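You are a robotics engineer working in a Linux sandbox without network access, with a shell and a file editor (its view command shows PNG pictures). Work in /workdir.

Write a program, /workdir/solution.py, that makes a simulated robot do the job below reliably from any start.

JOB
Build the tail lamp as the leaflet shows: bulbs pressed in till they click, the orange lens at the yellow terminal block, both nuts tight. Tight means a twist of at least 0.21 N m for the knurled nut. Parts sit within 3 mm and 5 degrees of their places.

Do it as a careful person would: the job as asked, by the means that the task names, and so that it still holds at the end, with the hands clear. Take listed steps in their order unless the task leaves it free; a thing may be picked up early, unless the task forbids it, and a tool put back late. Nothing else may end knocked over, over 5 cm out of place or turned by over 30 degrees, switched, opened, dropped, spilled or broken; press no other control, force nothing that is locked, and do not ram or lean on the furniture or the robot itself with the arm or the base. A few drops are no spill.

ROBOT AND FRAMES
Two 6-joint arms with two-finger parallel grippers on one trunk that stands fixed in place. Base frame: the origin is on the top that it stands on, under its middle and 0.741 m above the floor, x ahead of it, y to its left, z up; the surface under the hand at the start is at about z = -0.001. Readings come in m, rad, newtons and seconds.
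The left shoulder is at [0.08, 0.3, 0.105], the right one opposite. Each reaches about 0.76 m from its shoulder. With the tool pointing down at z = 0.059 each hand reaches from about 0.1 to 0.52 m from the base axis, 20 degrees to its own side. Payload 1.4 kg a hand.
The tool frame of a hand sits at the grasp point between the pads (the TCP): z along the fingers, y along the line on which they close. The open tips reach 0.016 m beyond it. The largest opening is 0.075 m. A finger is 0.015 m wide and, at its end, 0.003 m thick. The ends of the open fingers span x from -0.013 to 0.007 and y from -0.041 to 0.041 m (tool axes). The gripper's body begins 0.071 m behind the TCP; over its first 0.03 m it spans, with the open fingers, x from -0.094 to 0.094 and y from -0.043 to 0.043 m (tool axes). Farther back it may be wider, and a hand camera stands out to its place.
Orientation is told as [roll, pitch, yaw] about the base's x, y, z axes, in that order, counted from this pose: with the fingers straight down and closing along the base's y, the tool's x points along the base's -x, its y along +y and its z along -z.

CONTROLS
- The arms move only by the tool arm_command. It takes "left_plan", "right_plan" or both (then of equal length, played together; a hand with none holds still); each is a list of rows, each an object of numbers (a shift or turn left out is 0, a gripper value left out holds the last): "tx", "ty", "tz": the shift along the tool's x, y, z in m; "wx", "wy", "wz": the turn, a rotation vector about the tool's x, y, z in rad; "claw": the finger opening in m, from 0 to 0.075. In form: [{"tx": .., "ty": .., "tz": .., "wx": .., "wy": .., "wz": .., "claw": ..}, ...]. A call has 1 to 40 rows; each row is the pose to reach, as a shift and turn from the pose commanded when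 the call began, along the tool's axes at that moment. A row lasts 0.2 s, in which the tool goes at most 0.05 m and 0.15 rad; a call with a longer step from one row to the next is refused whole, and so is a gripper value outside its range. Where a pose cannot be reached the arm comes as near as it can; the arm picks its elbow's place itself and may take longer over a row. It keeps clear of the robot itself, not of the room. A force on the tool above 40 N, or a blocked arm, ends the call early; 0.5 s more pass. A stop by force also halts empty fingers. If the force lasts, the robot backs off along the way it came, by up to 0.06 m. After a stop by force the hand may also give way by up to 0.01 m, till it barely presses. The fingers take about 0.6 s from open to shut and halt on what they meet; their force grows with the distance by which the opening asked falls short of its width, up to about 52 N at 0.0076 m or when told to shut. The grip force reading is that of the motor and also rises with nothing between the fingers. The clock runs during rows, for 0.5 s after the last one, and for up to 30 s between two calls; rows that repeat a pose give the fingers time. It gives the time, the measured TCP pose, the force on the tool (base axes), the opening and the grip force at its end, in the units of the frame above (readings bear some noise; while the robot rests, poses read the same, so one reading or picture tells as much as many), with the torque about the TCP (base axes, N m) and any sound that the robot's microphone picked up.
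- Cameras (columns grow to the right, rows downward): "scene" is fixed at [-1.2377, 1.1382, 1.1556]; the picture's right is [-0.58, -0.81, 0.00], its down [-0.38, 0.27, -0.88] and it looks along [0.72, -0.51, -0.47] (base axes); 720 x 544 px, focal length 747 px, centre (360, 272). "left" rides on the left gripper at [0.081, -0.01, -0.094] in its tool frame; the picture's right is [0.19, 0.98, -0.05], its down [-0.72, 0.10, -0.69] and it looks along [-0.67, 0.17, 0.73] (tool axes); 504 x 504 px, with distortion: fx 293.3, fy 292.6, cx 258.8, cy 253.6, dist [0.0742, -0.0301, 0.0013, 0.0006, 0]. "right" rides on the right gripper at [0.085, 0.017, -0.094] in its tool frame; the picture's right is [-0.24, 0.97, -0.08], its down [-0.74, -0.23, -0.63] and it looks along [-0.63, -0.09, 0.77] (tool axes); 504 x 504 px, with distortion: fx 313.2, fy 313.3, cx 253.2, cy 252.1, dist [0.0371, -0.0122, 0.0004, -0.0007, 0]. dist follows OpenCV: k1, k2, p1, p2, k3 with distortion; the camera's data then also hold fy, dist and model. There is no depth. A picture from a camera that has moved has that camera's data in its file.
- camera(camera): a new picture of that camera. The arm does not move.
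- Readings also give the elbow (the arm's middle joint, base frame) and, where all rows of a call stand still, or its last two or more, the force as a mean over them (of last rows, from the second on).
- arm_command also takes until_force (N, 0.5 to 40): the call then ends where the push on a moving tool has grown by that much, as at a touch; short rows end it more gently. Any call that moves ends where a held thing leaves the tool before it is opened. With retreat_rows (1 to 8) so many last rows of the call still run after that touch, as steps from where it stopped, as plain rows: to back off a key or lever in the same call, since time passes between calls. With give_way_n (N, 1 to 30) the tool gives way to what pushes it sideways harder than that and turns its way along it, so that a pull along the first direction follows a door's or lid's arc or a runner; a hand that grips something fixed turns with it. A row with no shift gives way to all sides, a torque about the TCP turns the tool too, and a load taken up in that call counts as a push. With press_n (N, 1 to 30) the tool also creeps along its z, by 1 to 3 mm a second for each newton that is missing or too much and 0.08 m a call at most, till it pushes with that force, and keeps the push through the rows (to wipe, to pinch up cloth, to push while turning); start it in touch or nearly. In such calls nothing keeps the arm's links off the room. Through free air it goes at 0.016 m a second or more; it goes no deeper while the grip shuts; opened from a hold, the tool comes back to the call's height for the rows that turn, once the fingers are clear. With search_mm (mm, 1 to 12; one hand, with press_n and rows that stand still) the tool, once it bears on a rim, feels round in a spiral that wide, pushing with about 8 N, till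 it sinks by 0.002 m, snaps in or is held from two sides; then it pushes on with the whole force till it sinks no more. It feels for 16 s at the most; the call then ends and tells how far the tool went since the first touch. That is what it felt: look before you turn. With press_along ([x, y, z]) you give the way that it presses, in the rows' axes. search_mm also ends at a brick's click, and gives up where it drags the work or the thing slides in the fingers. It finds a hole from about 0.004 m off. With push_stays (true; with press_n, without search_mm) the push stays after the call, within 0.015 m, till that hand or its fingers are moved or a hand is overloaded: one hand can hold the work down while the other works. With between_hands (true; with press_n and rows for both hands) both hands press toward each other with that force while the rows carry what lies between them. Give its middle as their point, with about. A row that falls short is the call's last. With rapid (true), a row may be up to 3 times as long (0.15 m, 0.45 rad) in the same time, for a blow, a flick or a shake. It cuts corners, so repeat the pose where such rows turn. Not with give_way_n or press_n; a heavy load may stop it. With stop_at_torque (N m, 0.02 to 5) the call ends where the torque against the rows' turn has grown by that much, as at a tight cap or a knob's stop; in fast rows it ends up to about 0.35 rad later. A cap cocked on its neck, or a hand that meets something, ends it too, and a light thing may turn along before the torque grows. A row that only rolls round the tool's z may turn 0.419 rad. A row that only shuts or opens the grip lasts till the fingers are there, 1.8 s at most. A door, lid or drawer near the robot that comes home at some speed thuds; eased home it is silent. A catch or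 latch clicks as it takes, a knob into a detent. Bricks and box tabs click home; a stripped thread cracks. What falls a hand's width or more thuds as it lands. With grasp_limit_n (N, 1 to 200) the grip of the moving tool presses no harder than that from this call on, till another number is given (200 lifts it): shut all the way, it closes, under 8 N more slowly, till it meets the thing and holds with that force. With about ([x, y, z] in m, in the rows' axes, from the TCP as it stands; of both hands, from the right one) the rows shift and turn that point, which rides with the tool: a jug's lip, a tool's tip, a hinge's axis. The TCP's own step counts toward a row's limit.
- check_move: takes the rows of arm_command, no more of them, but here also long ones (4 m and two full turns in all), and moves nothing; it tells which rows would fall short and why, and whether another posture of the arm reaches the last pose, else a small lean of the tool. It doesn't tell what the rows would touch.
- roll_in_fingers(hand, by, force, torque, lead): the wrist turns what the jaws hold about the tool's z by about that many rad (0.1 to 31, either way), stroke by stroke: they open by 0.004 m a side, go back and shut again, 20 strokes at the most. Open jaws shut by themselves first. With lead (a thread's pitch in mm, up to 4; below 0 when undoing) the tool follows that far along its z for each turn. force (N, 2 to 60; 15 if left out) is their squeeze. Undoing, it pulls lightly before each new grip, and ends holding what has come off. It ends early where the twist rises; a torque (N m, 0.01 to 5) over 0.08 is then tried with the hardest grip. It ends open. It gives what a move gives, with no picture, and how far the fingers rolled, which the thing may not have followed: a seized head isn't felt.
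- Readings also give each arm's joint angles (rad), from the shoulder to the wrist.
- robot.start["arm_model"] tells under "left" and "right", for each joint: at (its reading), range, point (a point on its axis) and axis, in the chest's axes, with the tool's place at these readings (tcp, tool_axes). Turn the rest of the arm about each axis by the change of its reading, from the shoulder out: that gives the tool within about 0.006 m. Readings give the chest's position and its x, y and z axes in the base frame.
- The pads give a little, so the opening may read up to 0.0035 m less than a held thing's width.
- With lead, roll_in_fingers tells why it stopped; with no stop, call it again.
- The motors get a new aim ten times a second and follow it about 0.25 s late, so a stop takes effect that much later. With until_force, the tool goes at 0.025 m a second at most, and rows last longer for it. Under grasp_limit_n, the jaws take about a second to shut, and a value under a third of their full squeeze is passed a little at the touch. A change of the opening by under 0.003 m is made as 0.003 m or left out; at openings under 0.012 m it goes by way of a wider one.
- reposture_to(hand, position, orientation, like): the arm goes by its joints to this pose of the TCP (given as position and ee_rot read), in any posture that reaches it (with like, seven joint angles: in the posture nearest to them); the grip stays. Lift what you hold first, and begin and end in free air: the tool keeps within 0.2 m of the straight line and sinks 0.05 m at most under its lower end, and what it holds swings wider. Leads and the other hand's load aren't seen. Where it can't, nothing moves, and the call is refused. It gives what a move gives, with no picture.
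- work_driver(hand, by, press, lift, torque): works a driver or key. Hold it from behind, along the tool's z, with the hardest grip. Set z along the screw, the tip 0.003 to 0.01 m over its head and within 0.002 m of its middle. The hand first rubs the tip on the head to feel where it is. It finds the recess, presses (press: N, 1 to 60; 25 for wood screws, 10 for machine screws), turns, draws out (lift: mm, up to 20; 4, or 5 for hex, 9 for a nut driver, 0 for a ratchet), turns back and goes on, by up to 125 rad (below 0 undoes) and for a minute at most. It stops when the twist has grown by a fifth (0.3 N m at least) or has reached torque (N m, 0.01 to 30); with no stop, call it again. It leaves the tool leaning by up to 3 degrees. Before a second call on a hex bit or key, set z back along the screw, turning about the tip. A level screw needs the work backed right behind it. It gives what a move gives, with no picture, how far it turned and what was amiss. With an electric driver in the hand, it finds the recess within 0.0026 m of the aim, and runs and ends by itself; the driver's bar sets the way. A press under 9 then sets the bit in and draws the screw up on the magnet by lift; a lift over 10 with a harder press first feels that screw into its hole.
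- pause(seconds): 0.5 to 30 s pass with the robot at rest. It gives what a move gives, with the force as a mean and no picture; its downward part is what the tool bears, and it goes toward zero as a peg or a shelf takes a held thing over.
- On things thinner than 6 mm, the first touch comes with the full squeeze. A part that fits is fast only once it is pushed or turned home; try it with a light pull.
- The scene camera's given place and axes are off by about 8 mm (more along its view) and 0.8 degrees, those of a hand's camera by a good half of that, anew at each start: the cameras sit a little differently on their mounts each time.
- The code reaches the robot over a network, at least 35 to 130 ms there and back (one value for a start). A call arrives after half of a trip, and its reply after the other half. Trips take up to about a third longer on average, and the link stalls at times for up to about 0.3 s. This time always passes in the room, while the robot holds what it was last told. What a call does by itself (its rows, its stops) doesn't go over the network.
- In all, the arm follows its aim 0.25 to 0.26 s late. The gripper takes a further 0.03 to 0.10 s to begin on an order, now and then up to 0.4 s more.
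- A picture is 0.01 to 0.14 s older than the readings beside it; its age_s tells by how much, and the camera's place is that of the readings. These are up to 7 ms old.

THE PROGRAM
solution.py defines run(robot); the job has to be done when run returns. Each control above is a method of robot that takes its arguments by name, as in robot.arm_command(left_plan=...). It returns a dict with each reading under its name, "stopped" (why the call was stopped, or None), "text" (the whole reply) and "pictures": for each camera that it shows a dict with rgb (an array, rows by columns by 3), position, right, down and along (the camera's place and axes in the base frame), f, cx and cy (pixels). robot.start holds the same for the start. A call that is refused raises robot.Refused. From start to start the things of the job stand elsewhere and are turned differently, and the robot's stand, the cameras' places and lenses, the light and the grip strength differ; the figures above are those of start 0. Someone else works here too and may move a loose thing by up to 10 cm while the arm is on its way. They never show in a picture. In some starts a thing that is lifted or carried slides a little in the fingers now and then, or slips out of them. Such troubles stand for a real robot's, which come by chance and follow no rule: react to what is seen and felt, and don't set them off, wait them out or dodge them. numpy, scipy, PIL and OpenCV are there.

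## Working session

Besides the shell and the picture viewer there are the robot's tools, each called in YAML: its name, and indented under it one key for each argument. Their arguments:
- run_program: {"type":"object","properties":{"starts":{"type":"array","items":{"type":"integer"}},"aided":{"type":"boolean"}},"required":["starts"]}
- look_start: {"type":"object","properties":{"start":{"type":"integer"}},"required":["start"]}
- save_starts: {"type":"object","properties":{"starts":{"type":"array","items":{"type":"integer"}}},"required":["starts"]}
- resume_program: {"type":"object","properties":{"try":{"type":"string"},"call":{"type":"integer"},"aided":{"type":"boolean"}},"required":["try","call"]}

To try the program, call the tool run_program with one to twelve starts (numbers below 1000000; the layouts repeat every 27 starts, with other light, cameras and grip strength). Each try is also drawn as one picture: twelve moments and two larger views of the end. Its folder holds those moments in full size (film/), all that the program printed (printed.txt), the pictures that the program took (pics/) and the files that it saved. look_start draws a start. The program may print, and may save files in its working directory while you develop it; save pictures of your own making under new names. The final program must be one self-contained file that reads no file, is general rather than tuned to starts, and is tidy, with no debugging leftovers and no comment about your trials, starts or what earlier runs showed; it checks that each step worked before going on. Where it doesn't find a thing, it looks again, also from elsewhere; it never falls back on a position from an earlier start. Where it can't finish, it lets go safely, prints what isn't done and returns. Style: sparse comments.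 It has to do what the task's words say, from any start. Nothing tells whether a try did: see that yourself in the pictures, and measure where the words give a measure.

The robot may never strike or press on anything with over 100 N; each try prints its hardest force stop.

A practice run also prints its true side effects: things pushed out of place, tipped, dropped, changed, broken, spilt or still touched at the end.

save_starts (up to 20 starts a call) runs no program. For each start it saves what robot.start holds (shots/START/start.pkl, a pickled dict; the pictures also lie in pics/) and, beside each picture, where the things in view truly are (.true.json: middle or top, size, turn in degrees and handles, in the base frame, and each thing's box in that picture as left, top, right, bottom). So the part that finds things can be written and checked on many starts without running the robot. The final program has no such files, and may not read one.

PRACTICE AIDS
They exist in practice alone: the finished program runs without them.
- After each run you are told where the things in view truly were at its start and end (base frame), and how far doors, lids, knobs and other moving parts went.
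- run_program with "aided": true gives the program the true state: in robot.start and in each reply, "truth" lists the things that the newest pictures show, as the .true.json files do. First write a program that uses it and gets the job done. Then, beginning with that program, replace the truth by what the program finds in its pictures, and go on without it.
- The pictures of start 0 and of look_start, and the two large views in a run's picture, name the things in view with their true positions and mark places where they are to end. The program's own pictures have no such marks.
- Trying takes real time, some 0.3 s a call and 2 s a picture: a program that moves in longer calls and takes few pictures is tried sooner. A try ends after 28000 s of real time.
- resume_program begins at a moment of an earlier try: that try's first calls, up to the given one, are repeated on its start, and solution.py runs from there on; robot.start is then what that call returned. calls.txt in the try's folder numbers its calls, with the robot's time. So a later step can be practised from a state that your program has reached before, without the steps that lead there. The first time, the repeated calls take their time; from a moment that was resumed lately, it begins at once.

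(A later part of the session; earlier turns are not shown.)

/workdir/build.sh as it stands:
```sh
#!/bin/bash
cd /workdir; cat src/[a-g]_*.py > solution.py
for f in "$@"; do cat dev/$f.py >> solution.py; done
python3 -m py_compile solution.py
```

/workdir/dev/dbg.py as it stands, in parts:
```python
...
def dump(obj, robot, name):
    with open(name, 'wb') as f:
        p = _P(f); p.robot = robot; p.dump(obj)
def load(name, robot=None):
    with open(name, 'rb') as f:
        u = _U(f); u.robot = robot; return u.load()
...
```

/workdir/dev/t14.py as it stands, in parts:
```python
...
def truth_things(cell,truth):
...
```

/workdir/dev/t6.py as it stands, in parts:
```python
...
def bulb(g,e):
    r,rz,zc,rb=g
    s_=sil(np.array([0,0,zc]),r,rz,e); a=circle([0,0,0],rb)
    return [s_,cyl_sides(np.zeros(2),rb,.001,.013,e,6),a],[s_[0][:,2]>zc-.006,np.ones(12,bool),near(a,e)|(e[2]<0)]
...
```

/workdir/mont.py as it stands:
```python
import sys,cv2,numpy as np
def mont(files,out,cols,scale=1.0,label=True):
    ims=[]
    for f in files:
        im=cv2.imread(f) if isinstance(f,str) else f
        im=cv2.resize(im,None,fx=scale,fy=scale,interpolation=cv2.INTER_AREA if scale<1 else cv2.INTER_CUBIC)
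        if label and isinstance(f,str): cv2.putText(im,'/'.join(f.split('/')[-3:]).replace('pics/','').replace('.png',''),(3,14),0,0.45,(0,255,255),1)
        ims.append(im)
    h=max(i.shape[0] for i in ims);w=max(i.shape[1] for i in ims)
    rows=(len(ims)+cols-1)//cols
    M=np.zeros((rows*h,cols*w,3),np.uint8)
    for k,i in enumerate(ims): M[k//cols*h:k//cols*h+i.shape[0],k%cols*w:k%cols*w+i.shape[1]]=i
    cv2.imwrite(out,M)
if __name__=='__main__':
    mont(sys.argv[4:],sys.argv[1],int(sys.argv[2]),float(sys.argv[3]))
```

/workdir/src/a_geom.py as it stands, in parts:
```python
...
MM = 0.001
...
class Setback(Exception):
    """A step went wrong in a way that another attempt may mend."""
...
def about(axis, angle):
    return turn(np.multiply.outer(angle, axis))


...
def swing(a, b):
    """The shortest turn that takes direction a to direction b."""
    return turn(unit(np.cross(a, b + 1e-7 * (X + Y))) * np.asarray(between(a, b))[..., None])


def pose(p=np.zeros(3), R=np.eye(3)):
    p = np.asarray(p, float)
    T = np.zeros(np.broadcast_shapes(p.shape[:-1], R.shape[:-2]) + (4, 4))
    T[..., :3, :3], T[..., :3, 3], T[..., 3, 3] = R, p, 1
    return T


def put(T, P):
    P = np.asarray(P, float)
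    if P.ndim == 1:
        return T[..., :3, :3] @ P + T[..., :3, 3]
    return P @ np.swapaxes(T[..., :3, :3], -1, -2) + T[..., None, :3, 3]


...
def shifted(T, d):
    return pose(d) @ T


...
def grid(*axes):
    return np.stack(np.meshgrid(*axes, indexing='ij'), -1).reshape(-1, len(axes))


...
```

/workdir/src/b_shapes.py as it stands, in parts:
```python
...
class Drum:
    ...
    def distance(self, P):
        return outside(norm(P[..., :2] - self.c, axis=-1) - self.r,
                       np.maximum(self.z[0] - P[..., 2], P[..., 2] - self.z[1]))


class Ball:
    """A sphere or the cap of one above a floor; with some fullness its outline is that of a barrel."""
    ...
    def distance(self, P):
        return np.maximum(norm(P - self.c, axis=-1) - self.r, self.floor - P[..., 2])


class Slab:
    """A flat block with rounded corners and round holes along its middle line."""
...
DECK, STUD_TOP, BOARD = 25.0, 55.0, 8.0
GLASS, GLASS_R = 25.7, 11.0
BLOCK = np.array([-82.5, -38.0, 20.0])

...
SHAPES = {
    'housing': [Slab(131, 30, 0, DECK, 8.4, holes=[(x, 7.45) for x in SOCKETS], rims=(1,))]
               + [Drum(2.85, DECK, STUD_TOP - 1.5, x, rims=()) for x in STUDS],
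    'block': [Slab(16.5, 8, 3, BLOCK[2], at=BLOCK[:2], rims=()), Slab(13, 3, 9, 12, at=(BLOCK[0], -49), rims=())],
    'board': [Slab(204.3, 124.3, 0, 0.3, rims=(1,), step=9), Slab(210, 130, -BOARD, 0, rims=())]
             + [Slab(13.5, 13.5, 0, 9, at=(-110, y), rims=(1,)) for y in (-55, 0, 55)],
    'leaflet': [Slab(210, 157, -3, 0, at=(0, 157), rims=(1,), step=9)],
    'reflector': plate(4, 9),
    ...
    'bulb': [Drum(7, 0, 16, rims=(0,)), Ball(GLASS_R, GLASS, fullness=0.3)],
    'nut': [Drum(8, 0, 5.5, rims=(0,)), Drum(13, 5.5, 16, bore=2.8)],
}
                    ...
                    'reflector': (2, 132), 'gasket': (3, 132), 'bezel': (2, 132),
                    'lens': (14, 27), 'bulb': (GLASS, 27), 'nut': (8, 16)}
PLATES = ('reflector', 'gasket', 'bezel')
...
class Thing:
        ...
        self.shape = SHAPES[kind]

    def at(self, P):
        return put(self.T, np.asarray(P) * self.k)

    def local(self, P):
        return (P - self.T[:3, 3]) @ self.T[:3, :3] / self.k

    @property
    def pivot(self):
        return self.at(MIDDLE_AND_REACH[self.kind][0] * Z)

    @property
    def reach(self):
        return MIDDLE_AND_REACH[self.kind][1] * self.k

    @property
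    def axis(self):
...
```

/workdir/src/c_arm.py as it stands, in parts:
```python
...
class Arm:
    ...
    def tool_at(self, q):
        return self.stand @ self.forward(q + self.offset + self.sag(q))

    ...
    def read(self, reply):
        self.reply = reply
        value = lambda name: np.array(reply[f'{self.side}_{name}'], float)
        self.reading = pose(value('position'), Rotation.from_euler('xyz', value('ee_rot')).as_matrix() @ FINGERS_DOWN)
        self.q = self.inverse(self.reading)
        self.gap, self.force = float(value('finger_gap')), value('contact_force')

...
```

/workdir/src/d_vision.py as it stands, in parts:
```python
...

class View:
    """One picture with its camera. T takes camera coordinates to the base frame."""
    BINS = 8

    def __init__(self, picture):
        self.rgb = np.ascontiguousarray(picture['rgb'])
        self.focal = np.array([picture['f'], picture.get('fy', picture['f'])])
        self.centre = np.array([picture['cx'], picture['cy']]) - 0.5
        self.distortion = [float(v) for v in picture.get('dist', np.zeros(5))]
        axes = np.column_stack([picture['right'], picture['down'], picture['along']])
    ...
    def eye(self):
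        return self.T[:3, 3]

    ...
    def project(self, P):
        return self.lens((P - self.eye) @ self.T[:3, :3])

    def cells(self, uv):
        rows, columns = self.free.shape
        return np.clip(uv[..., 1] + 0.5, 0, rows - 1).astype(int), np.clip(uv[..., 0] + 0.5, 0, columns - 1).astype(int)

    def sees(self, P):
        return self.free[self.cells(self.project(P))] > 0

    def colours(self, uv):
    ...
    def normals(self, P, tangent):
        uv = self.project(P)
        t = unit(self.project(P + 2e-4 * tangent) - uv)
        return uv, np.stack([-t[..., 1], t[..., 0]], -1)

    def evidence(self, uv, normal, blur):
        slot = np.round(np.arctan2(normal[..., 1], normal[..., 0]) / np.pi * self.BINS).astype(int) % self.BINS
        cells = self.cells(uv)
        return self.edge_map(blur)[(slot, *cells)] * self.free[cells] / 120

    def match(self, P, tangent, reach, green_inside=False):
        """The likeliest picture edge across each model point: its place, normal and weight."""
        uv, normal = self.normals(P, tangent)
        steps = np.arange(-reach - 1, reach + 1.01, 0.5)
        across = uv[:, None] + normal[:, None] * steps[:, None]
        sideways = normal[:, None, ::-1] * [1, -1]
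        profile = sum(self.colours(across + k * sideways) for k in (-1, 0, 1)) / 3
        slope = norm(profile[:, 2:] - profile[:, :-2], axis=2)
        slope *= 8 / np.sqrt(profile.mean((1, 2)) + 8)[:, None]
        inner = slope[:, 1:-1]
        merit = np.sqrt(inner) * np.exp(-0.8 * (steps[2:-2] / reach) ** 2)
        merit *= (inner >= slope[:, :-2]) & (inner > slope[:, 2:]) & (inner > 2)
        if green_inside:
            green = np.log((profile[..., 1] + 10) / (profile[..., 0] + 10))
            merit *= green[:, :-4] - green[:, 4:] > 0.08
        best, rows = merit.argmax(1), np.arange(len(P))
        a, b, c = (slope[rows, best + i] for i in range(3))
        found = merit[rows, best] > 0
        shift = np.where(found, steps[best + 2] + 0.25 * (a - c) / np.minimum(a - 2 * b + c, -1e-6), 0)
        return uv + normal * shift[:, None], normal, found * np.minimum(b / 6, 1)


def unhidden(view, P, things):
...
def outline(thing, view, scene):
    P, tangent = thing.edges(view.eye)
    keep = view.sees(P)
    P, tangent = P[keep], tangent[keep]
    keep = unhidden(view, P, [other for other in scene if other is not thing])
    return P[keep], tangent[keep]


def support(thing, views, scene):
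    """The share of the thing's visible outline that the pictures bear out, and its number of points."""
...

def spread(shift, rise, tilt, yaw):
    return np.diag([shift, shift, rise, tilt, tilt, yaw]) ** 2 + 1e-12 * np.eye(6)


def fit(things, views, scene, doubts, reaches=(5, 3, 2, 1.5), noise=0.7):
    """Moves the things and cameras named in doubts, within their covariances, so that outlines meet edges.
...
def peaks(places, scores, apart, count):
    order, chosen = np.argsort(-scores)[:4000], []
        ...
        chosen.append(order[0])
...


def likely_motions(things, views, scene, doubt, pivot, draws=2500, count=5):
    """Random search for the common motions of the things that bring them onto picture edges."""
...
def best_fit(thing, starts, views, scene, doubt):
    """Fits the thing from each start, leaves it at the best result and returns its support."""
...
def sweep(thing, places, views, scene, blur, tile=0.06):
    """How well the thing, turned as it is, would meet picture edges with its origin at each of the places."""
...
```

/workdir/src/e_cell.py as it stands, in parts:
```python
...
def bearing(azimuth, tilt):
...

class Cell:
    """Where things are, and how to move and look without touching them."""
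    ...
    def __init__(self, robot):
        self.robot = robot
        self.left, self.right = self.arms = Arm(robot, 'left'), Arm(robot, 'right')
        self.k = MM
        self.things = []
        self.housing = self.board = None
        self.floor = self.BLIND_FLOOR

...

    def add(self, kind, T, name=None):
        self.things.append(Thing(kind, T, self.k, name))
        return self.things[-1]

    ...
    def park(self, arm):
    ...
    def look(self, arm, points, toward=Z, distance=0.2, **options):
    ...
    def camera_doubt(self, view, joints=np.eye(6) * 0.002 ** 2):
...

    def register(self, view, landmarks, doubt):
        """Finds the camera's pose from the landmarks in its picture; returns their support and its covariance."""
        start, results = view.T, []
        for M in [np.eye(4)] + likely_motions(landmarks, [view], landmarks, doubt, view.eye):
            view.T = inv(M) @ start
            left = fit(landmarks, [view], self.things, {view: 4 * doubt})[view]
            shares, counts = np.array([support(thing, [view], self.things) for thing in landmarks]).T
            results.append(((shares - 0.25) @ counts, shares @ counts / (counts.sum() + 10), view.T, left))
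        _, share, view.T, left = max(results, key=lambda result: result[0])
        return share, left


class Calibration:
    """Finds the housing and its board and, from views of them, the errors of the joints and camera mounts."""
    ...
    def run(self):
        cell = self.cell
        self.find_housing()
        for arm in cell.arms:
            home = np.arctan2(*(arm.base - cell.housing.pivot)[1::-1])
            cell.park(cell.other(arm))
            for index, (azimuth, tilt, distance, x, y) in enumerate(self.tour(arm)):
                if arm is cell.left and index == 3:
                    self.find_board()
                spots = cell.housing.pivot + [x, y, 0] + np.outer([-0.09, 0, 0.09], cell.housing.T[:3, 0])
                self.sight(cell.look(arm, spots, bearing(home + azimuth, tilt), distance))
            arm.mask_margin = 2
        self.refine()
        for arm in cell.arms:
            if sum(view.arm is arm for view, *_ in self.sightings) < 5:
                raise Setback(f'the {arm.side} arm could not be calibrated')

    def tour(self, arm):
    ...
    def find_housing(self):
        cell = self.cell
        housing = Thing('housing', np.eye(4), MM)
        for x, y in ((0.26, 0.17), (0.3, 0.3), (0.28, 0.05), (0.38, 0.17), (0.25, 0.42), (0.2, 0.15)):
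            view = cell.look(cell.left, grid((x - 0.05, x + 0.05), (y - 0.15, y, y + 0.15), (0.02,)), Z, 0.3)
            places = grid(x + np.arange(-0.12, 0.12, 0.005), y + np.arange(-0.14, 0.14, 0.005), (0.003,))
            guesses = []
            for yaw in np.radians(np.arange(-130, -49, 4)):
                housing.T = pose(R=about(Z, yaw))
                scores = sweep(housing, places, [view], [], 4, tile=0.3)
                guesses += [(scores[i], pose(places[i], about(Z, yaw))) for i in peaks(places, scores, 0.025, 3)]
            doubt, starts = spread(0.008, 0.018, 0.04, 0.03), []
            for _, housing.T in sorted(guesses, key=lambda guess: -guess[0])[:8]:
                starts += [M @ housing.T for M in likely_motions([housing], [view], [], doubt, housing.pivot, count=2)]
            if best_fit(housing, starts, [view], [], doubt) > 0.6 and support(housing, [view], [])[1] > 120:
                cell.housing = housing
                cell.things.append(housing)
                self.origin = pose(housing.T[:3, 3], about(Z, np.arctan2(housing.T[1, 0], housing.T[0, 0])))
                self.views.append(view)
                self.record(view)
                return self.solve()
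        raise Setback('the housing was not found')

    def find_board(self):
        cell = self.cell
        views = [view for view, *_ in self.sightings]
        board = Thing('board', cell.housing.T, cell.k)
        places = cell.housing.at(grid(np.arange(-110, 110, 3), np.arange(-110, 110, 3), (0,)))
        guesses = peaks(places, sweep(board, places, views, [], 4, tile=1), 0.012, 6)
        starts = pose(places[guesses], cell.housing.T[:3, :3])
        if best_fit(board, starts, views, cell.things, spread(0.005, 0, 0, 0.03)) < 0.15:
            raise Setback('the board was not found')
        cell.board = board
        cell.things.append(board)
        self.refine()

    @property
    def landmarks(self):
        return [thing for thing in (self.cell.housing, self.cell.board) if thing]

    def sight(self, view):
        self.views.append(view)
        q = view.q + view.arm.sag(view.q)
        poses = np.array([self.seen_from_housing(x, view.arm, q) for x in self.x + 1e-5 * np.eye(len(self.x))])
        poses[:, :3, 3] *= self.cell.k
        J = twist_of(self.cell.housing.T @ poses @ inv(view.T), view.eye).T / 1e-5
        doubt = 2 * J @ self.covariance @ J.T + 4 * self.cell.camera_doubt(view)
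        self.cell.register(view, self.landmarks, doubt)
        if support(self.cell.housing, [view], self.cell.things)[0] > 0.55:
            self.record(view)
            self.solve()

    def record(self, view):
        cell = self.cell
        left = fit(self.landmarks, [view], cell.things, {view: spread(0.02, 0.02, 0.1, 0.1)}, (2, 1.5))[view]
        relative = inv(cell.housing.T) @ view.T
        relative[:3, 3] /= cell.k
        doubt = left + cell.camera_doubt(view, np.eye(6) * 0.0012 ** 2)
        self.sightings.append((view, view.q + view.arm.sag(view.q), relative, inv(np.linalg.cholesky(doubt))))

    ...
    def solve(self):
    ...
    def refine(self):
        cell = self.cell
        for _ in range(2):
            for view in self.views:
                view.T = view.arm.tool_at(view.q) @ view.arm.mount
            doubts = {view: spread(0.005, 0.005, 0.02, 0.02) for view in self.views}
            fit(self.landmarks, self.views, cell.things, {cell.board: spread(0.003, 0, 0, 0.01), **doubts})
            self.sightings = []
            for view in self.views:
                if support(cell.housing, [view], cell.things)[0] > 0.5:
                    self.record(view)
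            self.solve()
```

View /workdir/v/a.png

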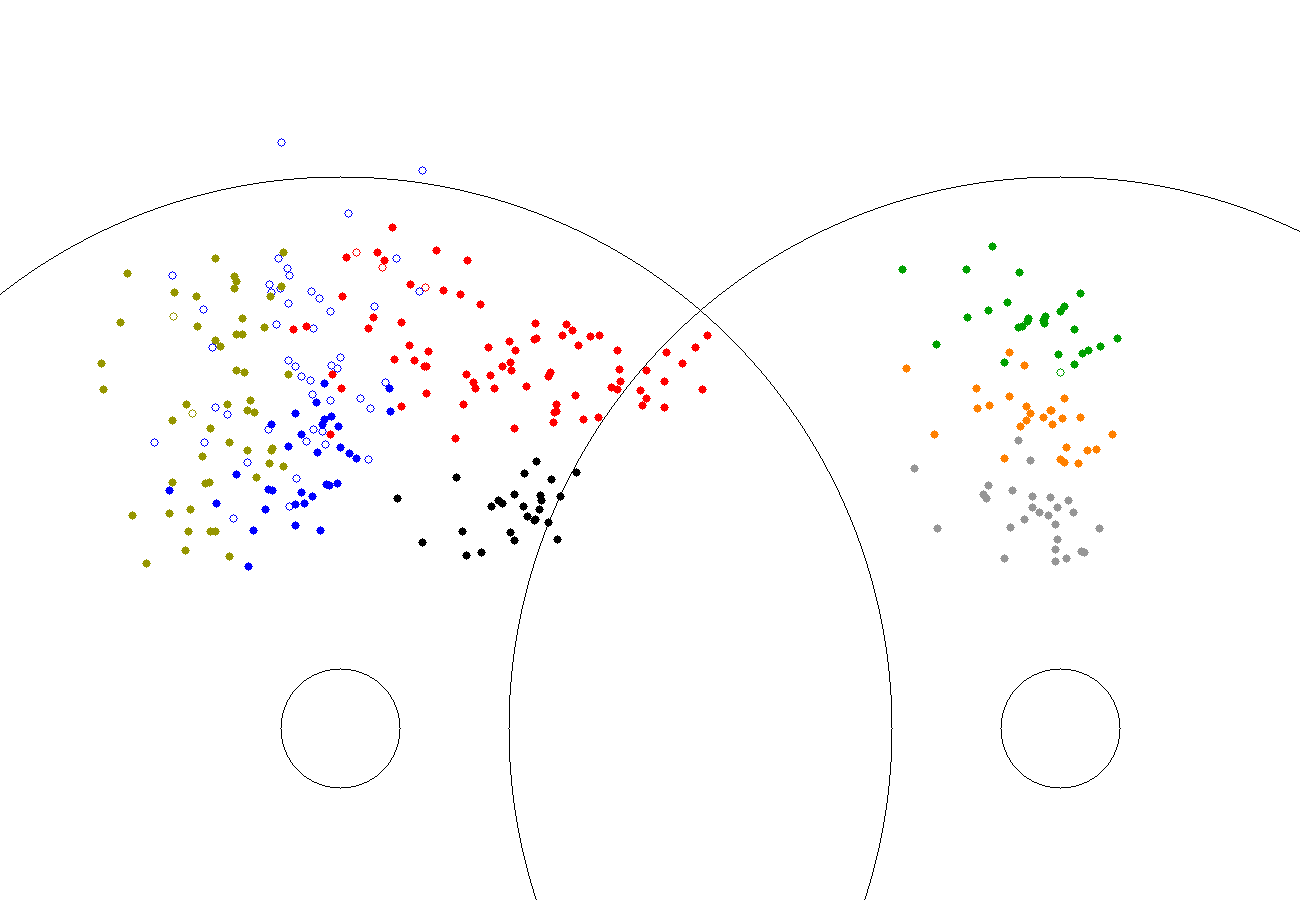

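```bash
cd /workdir
python3 - <<'E'
p='src/b_shapes.py'; s=open(p).read()
s=s.replace("[Slab(210, 157, -3, 0, at=(0, 157), rims=(1,), step=9)]","[Slab(210, 152, -3, 0, at=(0, 152), rims=(1,), step=9)]")
s=s.replace("""    'nut': [Drum(8,""","""    'glass': [Ball(GLASS_R, 0)],
    'nut': [Drum(8,""")
s=s.replace("'bulb': (GLASS, 27), 'nut': (8, 16)}","'bulb': (GLASS, 27), 'glass': (0, 12), 'nut': (10, 16)}")
open(p,'w').write(s)
p='src/d_vision.py'; s=open(p).read()
s=s.replace("green = np.log((profile[..., 1] + 10) / (profile[..., 0] + 10))","green = greenness(profile)")
s=s.replace('''class View:
''','''def greenness(rgb):
    return np.log((rgb[..., 1] + 10) / (rgb[..., 0] + 10))


def looks(tint, rgb):
    r, g, b = np.moveaxis(rgb, -1, 0)
    value = rgb.max(-1)
    saturation, warmth = 1 - (rgb.min(-1) + 1) / (value + 1), (g - b) / np.maximum(r - b, 1)
    return {'white': (saturation < 0.3) & (value > 80),
            'red': (r == value) & (saturation > 0.45) & (warmth < 0.22),
            'orange': (saturation > 0.45) & (warmth > 0.25) & (warmth < 0.9),
            'brass': (saturation > 0.3) & (warmth > 0.3) & (warmth < 1.4),
            'cork': (saturation > 0.3) & (warmth > 0.2) & (warmth < 0.9) & (value > 75),
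            'black': (saturation < 0.3) | (value < 75)}[tint]


class View:
''',1)
s=s.replace('''        return self.free[self.cells(self.project(P))] > 0
''','''        return (self.free[self.cells(self.project(P))] > 0) & ((P - self.eye) @ self.T[:3, 2] > 0.02)
''')
s=s.replace('''def spread(''','''def tint_share(tint, P, views, scene):
    """For each point: the share of the views showing it in which it has that tint, and their number."""
    votes = counts = np.zeros(len(P))
    for view in views:
        shown = view.sees(P)
        shown[shown] = unhidden(view, P[shown], scene)
        votes, counts = votes + shown * looks(tint, view.image[view.cells(view.project(P))]), counts + shown
    return votes / np.maximum(counts, 1), counts


def spread(''',1)
open(p,'w').write(s)
p='src/e_cell.py'; s=open(p).read()
s=s.replace('''            for index, (azimuth, tilt, distance, x, y) in enumerate(self.tour(arm)):
                if arm is cell.left and index == 3:
                    self.find_board()
''','''            for azimuth, tilt, distance, x, y in self.tour(arm):
''')
s=s.replace('''            arm.mask_margin = 2
        self.refine()
''','''            arm.mask_margin = 2
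            if cell.board is None:
                self.find_board()
            self.refine()
''')
a=s.index("    def find_board(self):"); b=s.index("    @property\n    def landmarks")
s=s[:a]+'''    def find_board(self):
        cell = self.cell
        views = [view for view, *_ in self.sightings]
        board, mat, guesses = Thing('board', cell.housing.T, cell.k), SHAPES['board'][0], []
        places = cell.housing.at(grid(np.arange(-120, 120, 4), np.arange(-120, 120, 4), (0,)))
        for yaw in np.radians(np.arange(-9, 10, 3)):
            poses, scores = pose(places, about(Z, yaw) @ cell.housing.T[:3, :3]), 0
            inner, outer = (put(poses, (mat.P + d * mat.N)[::3] * cell.k) for d in (-6, 6))
            for view in views:
                a, b = (greenness(view.image[view.cells(view.project(P))]) for P in (inner, outer))
                scores = scores + (np.clip(a - b, -0.2, 0.2) * view.sees(outer) * view.sees(inner)).sum(1)
            guesses.append((scores.max(), poses[scores.argmax()]))
        board.T = max(guesses, key=lambda guess: guess[0])[1]
        for view in self.views:
            view.T = view.arm.tool_at(view.q) @ view.arm.mount
        doubts = {board: spread(0.005, 0, 0, 0.03), **dict.fromkeys(self.views, spread(0.003, 0.003, 0.012, 0.012))}
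        fit([cell.housing, board], self.views, cell.things, doubts, (9, 7, 5, 3, 2))
        if support(board, views, cell.things)[0] < 0.4:
            raise Setback('the board was not found')
        cell.board = board
        cell.things.append(board)

'''+s[b:]
s=s.replace('''        if support(self.cell.housing, [view], self.cell.things)[0] > 0.55:
            self.record(view)
            self.solve()
''','''        self.record(view)
        self.solve()
''')
s=s.replace('''        left = fit(self.landmarks, [view], cell.things, {view: spread(0.02''','''        share, count = support(cell.housing, [view], cell.things)
        if share < 0.55 or count < (30 if cell.board else 80):
            return
        left = fit(self.landmarks, [view], cell.things, {view: spread(0.02''')
s=s.replace('''                if support(cell.housing, [view], cell.things)[0] > 0.5:
                    self.record(view)
''','''                self.record(view)
''')
s=s.replace('''    def add(self, kind''','''    def ground(self, P):
        """The height of the board or table under each of the points."""
        on_board = (np.abs(self.board.local(P)[..., :2]) < SHAPES['board'][1].half).all(-1)
        return np.where(on_board, self.board.T[2, 3], self.table)

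    def add(self, kind''')
open(p,'w').write(s)
p='src/b_shapes.py'; s=open(p).read()
s=s.replace("Slab(13.5, 13.5, 0, 9, at=(-110, y), rims=(1,))","Slab(13.5, 13.5, 0, 9, at=(-110, y), rims=())")
open(p,'w').write(s)
E
cat > src/f_survey.py <<'E'
# ---------------------------------------------------------------- finding the parts

def ring(r, z, n=8):
    a = np.arange(n) * 2 * np.pi / n
    return np.c_[r * np.cos(a), r * np.sin(a), np.full(n, z)]


def patches(z):
    return grid((-95, -84, -28, 28, 84, 95), (-19, 19), (z,))


MARKS = {**{f'{tint} lens': [(tint, ring(11, 27))] for tint in ('orange', 'red', 'white')},
         'nut': [('brass', ring(8, 16.3))], 'bulb': [('white', ring(8.5, 34))],
         'reflector': [], 'gasket': [('cork', patches(6.2))], 'bezel': [('black', patches(5))]}
SMALL_PARTS = {'orange lens': 1, 'red lens': 1, 'white lens': 1, 'bulb': 3, 'nut': 2}


def credit(thing, views, scene):
    """From 0 to 1, how well outline and colours bear the thing out."""
    share, count = support(thing, views, scene)
    for tint, P in MARKS[thing.name]:
        shares, counts = tint_share(tint, thing.at(P), views, scene + [thing])
        share *= min(1, (shares @ counts + 1) / (counts.sum() + 1) / 0.6)
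    return share * min(1, count / 25)


class Survey:
    LEAN = np.radians(60)

    def __init__(self, cell):
        self.cell = cell

    def glance(self, arm, point, toward=Z, distance=0.23, size=0.06):
        cell = self.cell
        view = cell.look(arm, point + ring(size, 0, 6), toward, distance, loose=0.45)
        cell.anchor([view])
        return view

    def find_block(self, views):
        """Turns the housing's frame so that the terminal block is at its negative end."""
        housing, spots = self.cell.housing, BLOCK + grid((-10, 0, 10), (-4, 2), (0,))
        here, there = (tint_share('brass', housing.at(spots * [s, s, 1]), views, [housing])[0].mean() for s in (1, -1))
        if abs(here - there) < 0.2:
            raise Setback('the yellow terminal block was not found')
        if there > here:
            housing.T = housing.T @ pose(R=about(Z, np.pi))
        self.cell.block = self.cell.add('block', housing.T)

    def find_leaflet(self, views):
        cell, guesses = self.cell, []
        leaflet, others = Thing('leaflet', np.eye(4), MM), [cell.housing]
        places = cell.board.at(grid(np.arange(0, 400, 5), np.arange(135, 300, 4), (2 - BOARD,)))
        for yaw in np.radians(np.arange(-6, 7, 2)):
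            R = about(Z, yaw) @ cell.board.T[:3, :3] @ about(X, self.LEAN)
            poses, sheet, scores = pose(places, R), SHAPES['leaflet'][0], 0
            inner, outer = (put(poses, (sheet.P + d * sheet.N)[::3] * MM) for d in (-5, 7))
            for view in views:
                a, b = (view.image[view.cells(view.project(P))].min(-1) for P in (inner, outer))
                scores = scores + (np.clip(a - b, -30, 30) * view.sees(outer) * view.sees(inner)).sum(1)
            guesses.append((scores.max(), poses[scores.argmax()]))
        leaflet.T = max(guesses, key=lambda guess: guess[0])[1]
        fit([leaflet], views, others, {leaflet: spread(0.004, 0, 0, 0.02)})
        cell.things.append(leaflet)
        return leaflet

    def places(self, middle, half, step=0.003):
        P = middle + grid(*(np.arange(-h, h, step) for h in half), (0,))
        P[:, 2] = self.cell.ground(P)
        return P

    def proposals(self, name, places, views):
        cell, kind = self.cell, name.split()[-1]
        probe = Thing('glass' if kind == 'bulb' else kind, np.eye(4), cell.k)
        tint, mark = ('white', 0 * Z) if kind == 'bulb' else (MARKS[name][0][0], MARKS[name][0][1][0] * cell.k)
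        if kind == 'bulb':
            places = np.vstack([places + z * cell.k * Z for z in (GLASS_R, 18, GLASS)])
        for other in cell.things:
            places = places[other.distance(places + probe.pivot) > 0.003]
        shares, counts = tint_share(tint, places + mark, views, cell.things)
        places = places[shares >= 0.5]
        if not len(places):
            return []
        scores = sweep(probe, places, views, cell.things, 2.5)
        return [pose(places[i]) for i in peaks(places, scores, 0.014, 12 if kind == 'bulb' else 6) if scores[i] > 0.08]

    def orient_bulb(self, bulb, views):
        """With the glass where it is, finds which way the brass base points."""
        scene, glass, results = [t for t in self.cell.things if t is not bulb], bulb.pivot, []
        axes = [Z] + [bearing(*a) for a in grid(np.arange(20) * np.pi / 10, np.radians((55, 80, 100)))]
        for axis in axes:
            bulb.T = pose(glass - GLASS * bulb.k * axis, swing(Z, axis))
            spots = bulb.at(grid((-3, 3), (-3, 3), (3, 7, 11)))
            shares, counts = tint_share('brass', spots, views, [Thing('glass', pose(glass), 1.15 * bulb.k)] + scene)
            brass = (shares @ counts + 2) / (counts.sum() + 4)
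            edges = sum(view.evidence(*view.normals(*outline(bulb, view, scene)), 1.5).sum() for view in views)
            if bulb.T[2, 3] > self.cell.table - 0.004:
                results.append((brass * (edges + 1), bulb.T))
        return [T for _, T in sorted(results, key=lambda result: -result[0])[:3]]

    def search(self, name, places, views, wanted=1):
        """Adds up to so many things of that name that the views show at the places."""
        cell, found = self.cell, []
        for T in self.proposals(name, places, views):
            thing = Thing(name.split()[-1], T, cell.k, name)
            near = sorted((v for v in views if v.sees(T[:3, 3])), key=lambda v: norm(v.eye - T[:3, 3]))[:6]
            starts = [T]
            if name == 'bulb':
                glass = Thing('glass', T, cell.k)
                if best_fit(glass, starts, near, cell.things, spread(0.003, 0.004, 0, 0)) < 0.35:
                    continue
                thing.T = shifted(glass.T, -GLASS * cell.k * Z)
                starts = self.orient_bulb(thing, near)
            else:
                starts += [M @ T for M in likely_motions([thing], near, cell.things, spread(0.002, 0.004, 0.12, 0),
                                                         thing.pivot, 600, 1)] if near else []
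            if near and starts:
                best_fit(thing, starts, near, cell.things, spread(0.003, 0.004, 0.12, 0.12 * (name == 'bulb')))
                found.append((credit(thing, near, cell.things) * len(near) / (len(near) + 0.3), thing))
        taken = []
        for merit, thing in sorted(found, key=lambda entry: -entry[0]):
            thing.merit = merit
            if len(taken) < wanted and merit > 0.5 and all(t.distance(thing.pivot) > 0.006 for t in taken):
                taken.append(thing)
        self.last = found
        cell.things += taken
        return taken


E
python3 - <<'E'
p='/workdir/src/e_cell.py'; s=open(p).read()
s=s.replace('''    def register(self''','''    def anchor(self, views):
        fit([self.housing, self.board], views, self.things, {view: self.camera_doubt(view) for view in views}, (3, 2, 1.5))

    def register(self''')
s=s.replace("self.housing = self.board = None","self.housing = self.board = self.block = None")
open(p,'w').write(s)
E
cat > dev/r_cal3.py <<'E'
def run(robot):
    cell = Cell(robot); cal = Calibration(cell); views = []; pv = []; truth = list(robot.start['truth'])
    _c = robot.camera
    def camera(**k):
        r = _c(**k); truth.extend(r.get('truth', [])); return r
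    robot.camera = camera
    try:
        cal.run(); sv = Survey(cell)
        sv.find_leaflet(cal.views[11:])
        for x, y, a in ((505, 0, 0), (505, 60, 1.5), (505, -40, -1.5), (505, 20, 3.1)):
            pv.append(sv.glance(cell.right, cell.board.at([x, y, 10]), bearing(a, .35), .27, .11))
        cell.park(cell.right)
        for x, y in ((-190, -40), (-160, 110), (-30, 110), (130, 80)):
            views.append(sv.glance(cell.left, cell.board.at([x, y, 10])))
    except Exception: traceback.print_exc()
    truth = list({(t['name'], tuple(t['centre'])): t for t in truth}.values())
    dump((cell, cal, dict(robot.start, truth=truth), views, pv), robot, 'state.pkl')
    print(len(cal.views), len(cal.sightings), cell.k * 420, cell.board.local(cell.housing.T[:3, 3]), time.process_time())
E
./build.sh dbg r_cal3
cat > dev/t18.py <<'E'
import sys; sys.path.insert(0,'/workdir'); sys.path.insert(0,'/workdir/dev')
from t14 import *
for st in (4,45):
    cell,cal,start=load(f'dev/st{st}.pkl'); k=cell.k
    cal.views=cal.views[:21]; cal.sightings=cal.sightings[:11]; cell.things.remove(cell.board); t=time.time(); cal.find_board(); print(cell.board.local(cell.housing.T[:3,3]),time.time()-t)
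    sv=Survey(cell); sv.find_block(cal.views); L=sv.find_leaflet(cal.views[11:]); print(L.T[:3,3],time.time()-t)
    P=sv.places(cell.board.at([0,30,0]),(.2,.28))
    for n,c in SMALL_PARTS.items():
        f=sv.search(n,P,cal.views,c); print(n,[(x.pivot*1e3).round() for x in f],np.sort([m for m,_ in sv.last])[::-1],time.time()-t)
E
OMP_NUM_THREADS=1 python3 dev/t18.py
```

```text
[ 70.11 -65.2    0.  ] 2.7304201126098633
[ 0.54  0.04 -0.  ] 5.787884473800659
orange lens [array([402., 140.,  15.])] [0.73 0.36 0.33 0.1  0.03 0.02] 8.820120811462402
red lens [array([456., 299.,  15.])] [0.72 0.39] 9.437014102935791
white lens [array([372., 259.,  15.])] [0.8  0.38 0.33 0.33 0.27 0.24] 11.633481502532959
bulb [array([275., 389.,  27.]), array([352., 329.,  13.]), array([427., 365.,  13.])] [0.88 0.86 0.85 0.43 0.21] 17.2701678276062
nut [array([334., 431.,  12.]), array([443., 482.,   3.])] [0.84 0.65 0.51 0.4  0.35 0.31] 19.853976011276245
[ 70.14 -65.22   0.  ] 2.904184103012085
[ 0.42  0.22 -0.  ] 6.033028841018677
orange lens [array([349.,  66.,  19.])] [0.78 0.33 0.2  0.03] 7.4413793087005615
red lens [array([360., 228.,  18.])] [0.78 0.36] 8.027676343917847
white lens [array([309., 155.,  19.])] [0.81 0.32 0.32 0.31 0.27 0.27] 10.919938325881958
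bulb [array([244., 336.,  32.]), array([364., 336.,  17.]), array([301., 315.,  18.])] [0.86 0.78 0.65 0.45 0.41 0.41 0.4  0.22 0.14] 20.055562257766724
nut [array([237., 442.,  14.]), array([394., 419.,  15.])] [0.83 0.83 0.75 0.41 0.37 0.33] 21.78115701675415
```

```bash
cd /workdir && python3 - <<'E'
p='src/b_shapes.py'; s=open(p).read()
s=s.replace("[Slab(210, 152, -3, 0, at=(0, 152), rims=(1,), step=9)]","""[Slab(a, b, -3, 0, at=(0, y), rims=(1,), step=20)
                for a, b, y in ((210, 151, 151), (67.5, 132, 142), (204, 44, 142))]""")
open(p,'w').write(s)
p='src/f_survey.py'; s=open(p).read()
a=s.index("    def find_leaflet"); b=s.index("    def places(")
s=s[:a]+'''    def find_leaflet(self, views):
        cell, guesses = self.cell, []
        leaflet, others = Thing('leaflet', np.eye(4), MM), [cell.housing]
        places = cell.board.at(grid(np.arange(0, 400, 4), np.arange(135, 300, 4), (2 - BOARD,)))
        for yaw in np.radians(np.arange(-6, 7, 2)):
            leaflet.T = pose(R=about(Z, yaw) @ cell.board.T[:3, :3] @ about(X, LEAFLET_LEAN))
            scores = sweep(leaflet, places, views, others, 2.5, tile=0.2)
            guesses += [(scores[i], shifted(leaflet.T, places[i])) for i in peaks(places, scores, 0.03, 2)]
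        starts = [T for _, T in sorted(guesses, key=lambda guess: -guess[0])[:4]]
        if best_fit(leaflet, starts, views, others, spread(0.004, 0.002, 0.01, 0.02)) > 0.35:
            cell.leaflet.T = leaflet.T

'''+s[b:]
s=s.replace("    LEAN = np.radians(60)\n\n","")
open(p,'w').write(s)
p='src/b_shapes.py'; s=open(p).read()
s=s.replace("BLOCK = np.array(","LEAFLET_LEAN = np.radians(60)\nBLOCK = np.array(")
open(p,'w').write(s)
p='src/e_cell.py'; s=open(p).read()
s=s.replace('''                self.views.append(view)
                self.record(view)
''','''                cell.leaflet = cell.add('leaflet', self.origin @ pose([0.05, 0.235, -0.01], about(X, LEAFLET_LEAN)))
                self.views.append(view)
                self.record(view)
''')
s=s.replace("self.housing = self.board = self.block = None","self.housing = self.board = self.block = self.leaflet = None")
open(p,'w').write(s)
E
./build.sh dbg r_cal3
cat > dev/t18.py <<'E'
import sys; sys.path.insert(0,'/workdir'); sys.path.insert(0,'/workdir/dev')
from t14 import *
for st in (4,45,12,33):
    cell,cal,start=load(f'dev/st{st}.pkl'); k=cell.k
    cal.views=cal.views[:21]; cal.sightings=cal.sightings[:11]; cell.things.remove(cell.board); t=time.time(); cal.find_board()
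    L=cell.leaflet=Thing('leaflet',np.eye(4),MM)
    sv=Survey(cell); sv.find_block(cal.views); sv.find_leaflet(cal.views[11:]); print(L.at([0,151,0])*1e3,support(L,cal.views,[]),[t['centre'] for t in start['truth'] if 'leaf' in t['name']],time.time()-t)
E
OMP_NUM_THREADS=1 python3 dev/t18.py
```

```text
[607.88  34.92 128.11] (np.float32(0.75867766), 601) [[0.626, 0.029, 0.128]] 4.876338958740234
[567.41   0.85 129.39] (np.float32(0.75510204), 388) [[0.589, 0.001, 0.129]] 4.759373903274536
[588.37 153.66 125.43] (np.float32(0.8528965), 672) [[0.619, 0.156, 0.124]] 4.764577627182007
[580.46  20.68 128.81] (np.float32(0.75535256), 610) [[0.605, 0.016, 0.128]] 4.6882102489471436
```

run_program:
  starts: [0,5,7,8,10,12]
  aided: true

```text
start 0: the program ran to its end; ended at 124 s after 96 calls; force stops 0; side effects: none; picture: runs/014_start0/film.png
truly, at the start (base frame, m): lamp housing middle [0.231, 0.126, 0.036], turned -94.0 degrees; reflector plate middle [0.201, -0.305, 0.018], turned -94.0 degrees; cork gasket middle [0.28, -0.315, 0.019], turned 88.0 degrees; lamp bezel middle [0.356, -0.3, 0.017], turned 86.0 degrees; orange lens middle [0.421, 0.2, 0.022], turned 96.0 degrees; red lens middle [0.33, 0.12, 0.022], turned -94.0 degrees; white lens middle [0.358, 0.045, 0.022], turned 167.0 degrees; push-in bulb middle [0.263, 0.311, 0.026], turned -37.0 degrees; push-in bulb middle [0.32, 0.307, 0.026], turned -68.0 degrees; push-in bulb middle [0.424, 0.324, 0.018], turned 144.0 degrees; knurled nut middle [0.298, 0.392, 0.016], turned 63.0 degrees; knurled nut middle [0.426, 0.388, 0.016], turned 52.0 degrees; lamp board middle [0.311, 0.193, 0.008], turned -94.0 degrees; plate board middle [0.274, -0.311, 0.008], turned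 -94.0 degrees; tail lamp leaflet middle [0.594, 0.015, 0.132], turned -94.0 degrees
truly, at the end (base frame, m): lamp housing middle [0.231, 0.126, 0.036], turned -94.0 degrees; reflector plate middle [0.201, -0.305, 0.018], turned -94.0 degrees; cork gasket middle [0.28, -0.315, 0.019], turned 88.0 degrees; lamp bezel middle [0.356, -0.3, 0.017], turned 86.0 degrees; orange lens middle [0.421, 0.2, 0.022], turned 96.0 degrees; red lens middle [0.33, 0.12, 0.022], turned -94.0 degrees; white lens middle [0.358, 0.045, 0.022], turned 167.0 degrees; push-in bulb middle [0.263, 0.311, 0.026], turned -37.0 degrees; push-in bulb middle [0.32, 0.307, 0.026], turned -68.0 degrees; push-in bulb middle [0.424, 0.324, 0.018], turned 144.0 degrees; knurled nut middle [0.298, 0.392, 0.016], turned 63.0 degrees; knurled nut middle [0.426, 0.388, 0.016], turned 52.0 degrees; plate board middle [0.274, -0.311, 0.008], turned -94.0 degrees; lamp board middle [0.311, 0.193, 0.008], turned -94.0 degrees; tail lamp leaflet middle [0.594, 0.015, 0.132], turned -94.0 degrees
21 20 0.43376339949468523 [ 70.17 -65.29   0.  ] 13.591162519

start 5: the program ran to its end; ended at 129 s after 96 calls; force stops 0; side effects: none; picture: runs/014_start5/film.png
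truly, at the start (base frame, m): lamp housing middle [0.282, 0.136, 0.035], turned -95.0 degrees; reflector plate middle [0.244, -0.298, 0.019], turned -95.0 degrees; cork gasket middle [0.318, -0.302, 0.02], turned 87.0 degrees; lamp bezel middle [0.392, -0.312, 0.018], turned 85.0 degrees; red lens middle [0.477, 0.256, 0.022], turned -10.0 degrees; white lens middle [0.396, 0.111, 0.022], turned 103.0 degrees; push-in bulb middle [0.317, 0.313, 0.026], turned 53.0 degrees; push-in bulb middle [0.35, 0.325, 0.018], turned -150.0 degrees; push-in bulb middle [0.548, 0.349, 0.01], turned -128.0 degrees; knurled nut middle [0.322, 0.423, 0.009], turned 39.0 degrees; knurled nut middle [0.436, 0.388, 0.016], turned -129.0 degrees; plate board middle [0.313, -0.304, 0.008], turned -95.0 degrees; lamp board middle [0.361, 0.199, 0.008], turned -95.0 degrees; tail lamp leaflet middle [0.631, -0.063, 0.133], turned -96.0 degrees
truly, at the end (base frame, m): lamp housing middle [0.282, 0.136, 0.035], turned -95.0 degrees; reflector plate middle [0.244, -0.298, 0.019], turned -95.0 degrees; cork gasket middle [0.318, -0.302, 0.02], turned 87.0 degrees; lamp bezel middle [0.392, -0.312, 0.018], turned 85.0 degrees; orange lens middle [0.388, 0.03, 0.022], turned 129.0 degrees; red lens middle [0.477, 0.256, 0.022], turned -10.0 degrees; white lens middle [0.396, 0.111, 0.022], turned 103.0 degrees; push-in bulb middle [0.317, 0.313, 0.026], turned 53.0 degrees; push-in bulb middle [0.35, 0.325, 0.018], turned -150.0 degrees; push-in bulb middle [0.548, 0.349, 0.01], turned -128.0 degrees; knurled nut middle [0.322, 0.423, 0.009], turned 39.0 degrees; knurled nut middle [0.436, 0.388, 0.016], turned -129.0 degrees; plate board middle [0.313, -0.304, 0.008], turned -95.0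 degrees; lamp board middle [0.361, 0.199, 0.008], turned -95.0 degrees; tail lamp leaflet middle [0.631, -0.063, 0.133], turned -96.0 degrees
21 20 0.4184892026193905 [ 70.1  -65.21   0.  ] 13.436908761

start 7: the program ran to its end; ended at 130 s after 94 calls; force stops 0; side effects: none; picture: runs/014_start7/film.png
truly, at the start (base frame, m): lamp housing middle [0.25, 0.168, 0.026], turned -91.0 degrees; reflector plate middle [0.234, -0.27, 0.012], turned -91.0 degrees; cork gasket middle [0.316, -0.272, 0.013], turned 89.0 degrees; lamp bezel middle [0.399, -0.273, 0.011], turned -90.0 degrees; orange lens middle [0.335, 0.045, 0.013], turned 32.0 degrees; red lens middle [0.456, 0.286, 0.01], turned -131.0 degrees; white lens middle [0.343, 0.171, 0.013], turned 56.0 degrees; push-in bulb middle [0.322, 0.337, 0.017], turned 26.0 degrees; push-in bulb middle [0.36, 0.302, 0.01], turned -25.0 degrees; knurled nut middle [0.403, 0.439, 0.001], turned 44.0 degrees; lamp board middle [0.32, 0.233, 0.001], turned -91.0 degrees; plate board middle [0.311, -0.272, 0.001], turned -91.0 degrees; tail lamp leaflet middle [0.611, 0.089, 0.125], turned -91.0 degrees
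truly, at the end (base frame, m): lamp housing middle [0.25, 0.168, 0.026], turned -91.0 degrees; reflector plate middle [0.234, -0.27, 0.012], turned -91.0 degrees; cork gasket middle [0.316, -0.272, 0.013], turned 89.0 degrees; lamp bezel middle [0.399, -0.273, 0.011], turned -90.0 degrees; orange lens middle [0.335, 0.045, 0.013], turned 32.0 degrees; red lens middle [0.456, 0.286, 0.01], turned -131.0 degrees; white lens middle [0.343, 0.171, 0.013], turned 56.0 degrees; push-in bulb middle [0.259, 0.36, 0.017], turned 51.0 degrees; push-in bulb middle [0.36, 0.302, 0.01], turned -25.0 degrees; knurled nut middle [0.224, 0.408, 0.008], turned -65.0 degrees; knurled nut middle [0.403, 0.439, 0.001], turned 44.0 degrees; plate board middle [0.311, -0.272, 0.001], turned -91.0 degrees; lamp board middle [0.32, 0.233, 0.001], turned -91.0 degrees; tail lamp leaflet middle [0.611, 0.089, 0.125], turned -91.0 degrees
21 21 0.3963415396390343 [ 70.15 -65.3    0.  ] 13.752507997

start 8: the program ran to its end; ended at 112 s after 150 calls; force stops 0; side effects: none; picture: runs/014_start8/film.png
truly, at the start (base frame, m): lamp housing middle [0.217, 0.119, 0.03], turned -90.0 degrees; reflector plate middle [0.207, -0.318, 0.015], turned -90.0 degrees; cork gasket middle [0.291, -0.323, 0.016], turned -92.0 degrees; lamp bezel middle [0.372, -0.319, 0.014], turned 90.0 degrees; red lens middle [0.427, 0.229, 0.014], turned 137.0 degrees; white lens middle [0.327, 0.03, 0.017], turned -13.0 degrees; push-in bulb middle [0.225, 0.316, 0.021], turned 131.0 degrees; push-in bulb middle [0.289, 0.292, 0.021], turned 21.0 degrees; push-in bulb middle [0.338, 0.323, 0.013], turned 79.0 degrees; knurled nut middle [0.278, 0.347, 0.011], turned 155.0 degrees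; knurled nut middle [0.428, 0.349, 0.004], turned 142.0 degrees; plate board middle [0.284, -0.319, 0.004], turned -90.0 degrees; lamp board middle [0.288, 0.186, 0.004], turned -90.0 degrees; tail lamp leaflet middle [0.576, -0.036, 0.129], turned -90.0 degrees
truly, at the end (base frame, m): lamp housing middle [0.217, 0.119, 0.03], turned -90.0 degrees; reflector plate middle [0.207, -0.318, 0.015], turned -90.0 degrees; cork gasket middle [0.291, -0.323, 0.016], turned -92.0 degrees; lamp bezel middle [0.372, -0.319, 0.014], turned 90.0 degrees; orange lens middle [0.315, 0.122, 0.017], turned -4.0 degrees; red lens middle [0.427, 0.229, 0.014], turned 137.0 degrees; white lens middle [0.327, 0.03, 0.017], turned -13.0 degrees; push-in bulb middle [0.225, 0.316, 0.021], turned 131.0 degrees; push-in bulb middle [0.289, 0.292, 0.021], turned 21.0 degrees; push-in bulb middle [0.338, 0.323, 0.013], turned 79.0 degrees; knurled nut middle [0.278, 0.347, 0.011], turned 155.0 degrees; knurled nut middle [0.428, 0.349, 0.004], turned 142.0 degrees; plate board middle [0.284, -0.319, 0.004], turned -90.0 degrees; lamp board middle [0.288, 0.186, 0.004], turned -90.0 degrees; tail lamp leaflet middle [0.576, -0.036, 0.129], turned -90.0 degrees
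21 21 0.40471266796524363 [ 70.11 -65.26   0.  ] 14.788907459

start 10: the program ran to its end; ended at 131 s after 99 calls; force stops 0; side effects: none; picture: runs/014_start10/film.png
truly, at the start (base frame, m): lamp housing middle [0.236, 0.144, 0.026], turned -93.0 degrees; reflector plate middle [0.209, -0.296, 0.014], turned -93.0 degrees; cork gasket middle [0.284, -0.3, 0.015], turned 87.0 degrees; lamp bezel middle [0.371, -0.299, 0.013], turned 91.0 degrees; red lens middle [0.444, 0.265, 0.011], turned 5.0 degrees; white lens middle [0.361, 0.165, 0.014], turned 157.0 degrees; push-in bulb middle [0.262, 0.309, 0.018], turned 98.0 degrees; push-in bulb middle [0.326, 0.275, 0.01], turned 80.0 degrees; push-in bulb middle [0.451, 0.351, 0.003], turned 3.0 degrees; knurled nut middle [0.325, 0.377, 0.008], turned 63.0 degrees; knurled nut middle [0.388, 0.381, 0.008], turned -50.0 degrees; plate board middle [0.28, -0.299, 0.003], turned -93.0 degrees; lamp board middle [0.307, 0.205, 0.001], turned -93.0 degrees; tail lamp leaflet middle [0.584, -0.054, 0.126], turned -94.0 degrees
truly, at the end (base frame, m): lamp housing middle [0.236, 0.144, 0.026], turned -93.0 degrees; reflector plate middle [0.209, -0.296, 0.014], turned -93.0 degrees; cork gasket middle [0.284, -0.3, 0.015], turned 87.0 degrees; lamp bezel middle [0.371, -0.299, 0.013], turned 91.0 degrees; orange lens middle [0.367, 0.056, 0.014], turned 74.0 degrees; red lens middle [0.444, 0.265, 0.011], turned 5.0 degrees; white lens middle [0.361, 0.165, 0.014], turned 157.0 degrees; push-in bulb middle [0.262, 0.309, 0.018], turned 98.0 degrees; push-in bulb middle [0.326, 0.275, 0.01], turned 80.0 degrees; push-in bulb middle [0.451, 0.351, 0.003], turned 3.0 degrees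; knurled nut middle [0.325, 0.377, 0.008], turned 63.0 degrees; knurled nut middle [0.388, 0.381, 0.008], turned -50.0 degrees; plate board middle [0.28, -0.299, 0.003], turned -93.0 degrees; lamp board middle [0.307, 0.205, 0.001], turned -93.0 degrees; tail lamp leaflet middle [0.584, -0.054, 0.126], turned -94.0 degrees
21 21 0.390572679594146 [ 70.13 -65.27   0.  ] 13.720691736

start 12: the program ran to its end; ended at 143 s after 306 calls; force stops 0; side effects: none; picture: runs/014_start12/film.png
truly, at the start (base frame, m): lamp housing middle [0.251, 0.252, 0.029], turned -86.0 degrees; reflector plate middle [0.276, -0.179, 0.012], turned -86.0 degrees; cork gasket middle [0.36, -0.172, 0.013], turned 95.0 degrees; lamp bezel middle [0.442, -0.169, 0.01], turned 94.0 degrees; orange lens middle [0.392, 0.339, 0.015], turned -142.0 degrees; red lens middle [0.366, 0.238, 0.015], turned 126.0 degrees; white lens middle [0.382, 0.159, 0.015], turned 158.0 degrees; push-in bulb middle [0.327, 0.404, 0.011], turned 24.0 degrees; push-in bulb middle [0.437, 0.44, 0.011], turned 122.0 degrees; lamp board middle [0.323, 0.33, 0.001], turned -86.0 degrees; plate board middle [0.354, -0.174, 0.001], turned -86.0 degrees; tail lamp leaflet middle [0.619, 0.156, 0.124], turned -84.0 degrees; pickup board middle [0.354, 0.093, -0.245], turned -85.0 degrees
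truly, at the end (base frame, m): lamp housing middle [0.251, 0.252, 0.029], turned -86.0 degrees; reflector plate middle [0.276, -0.179, 0.012], turned -86.0 degrees; cork gasket middle [0.36, -0.172, 0.013], turned 95.0 degrees; lamp bezel middle [0.442, -0.169, 0.01], turned 94.0 degrees; orange lens middle [0.392, 0.339, 0.015], turned -142.0 degrees; red lens middle [0.366, 0.238, 0.015], turned 126.0 degrees; white lens middle [0.382, 0.159, 0.015], turned 158.0 degrees; push-in bulb middle [0.258, 0.442, 0.019], turned 171.0 degrees; push-in bulb middle [0.327, 0.404, 0.011], turned 24.0 degrees; plate board middle [0.354, -0.174, 0.001], turned -86.0 degrees; lamp board middle [0.323, 0.33, 0.001], turned -86.0 degrees; tail lamp leaflet middle [0.619, 0.156, 0.124], turned -84.0 degrees; pickup board middle [0.354, 0.093, -0.245], turned -85.0 degrees
21 21 0.44230920570625176 [ 70.14 -65.25   0.  ] 17.085127755
```

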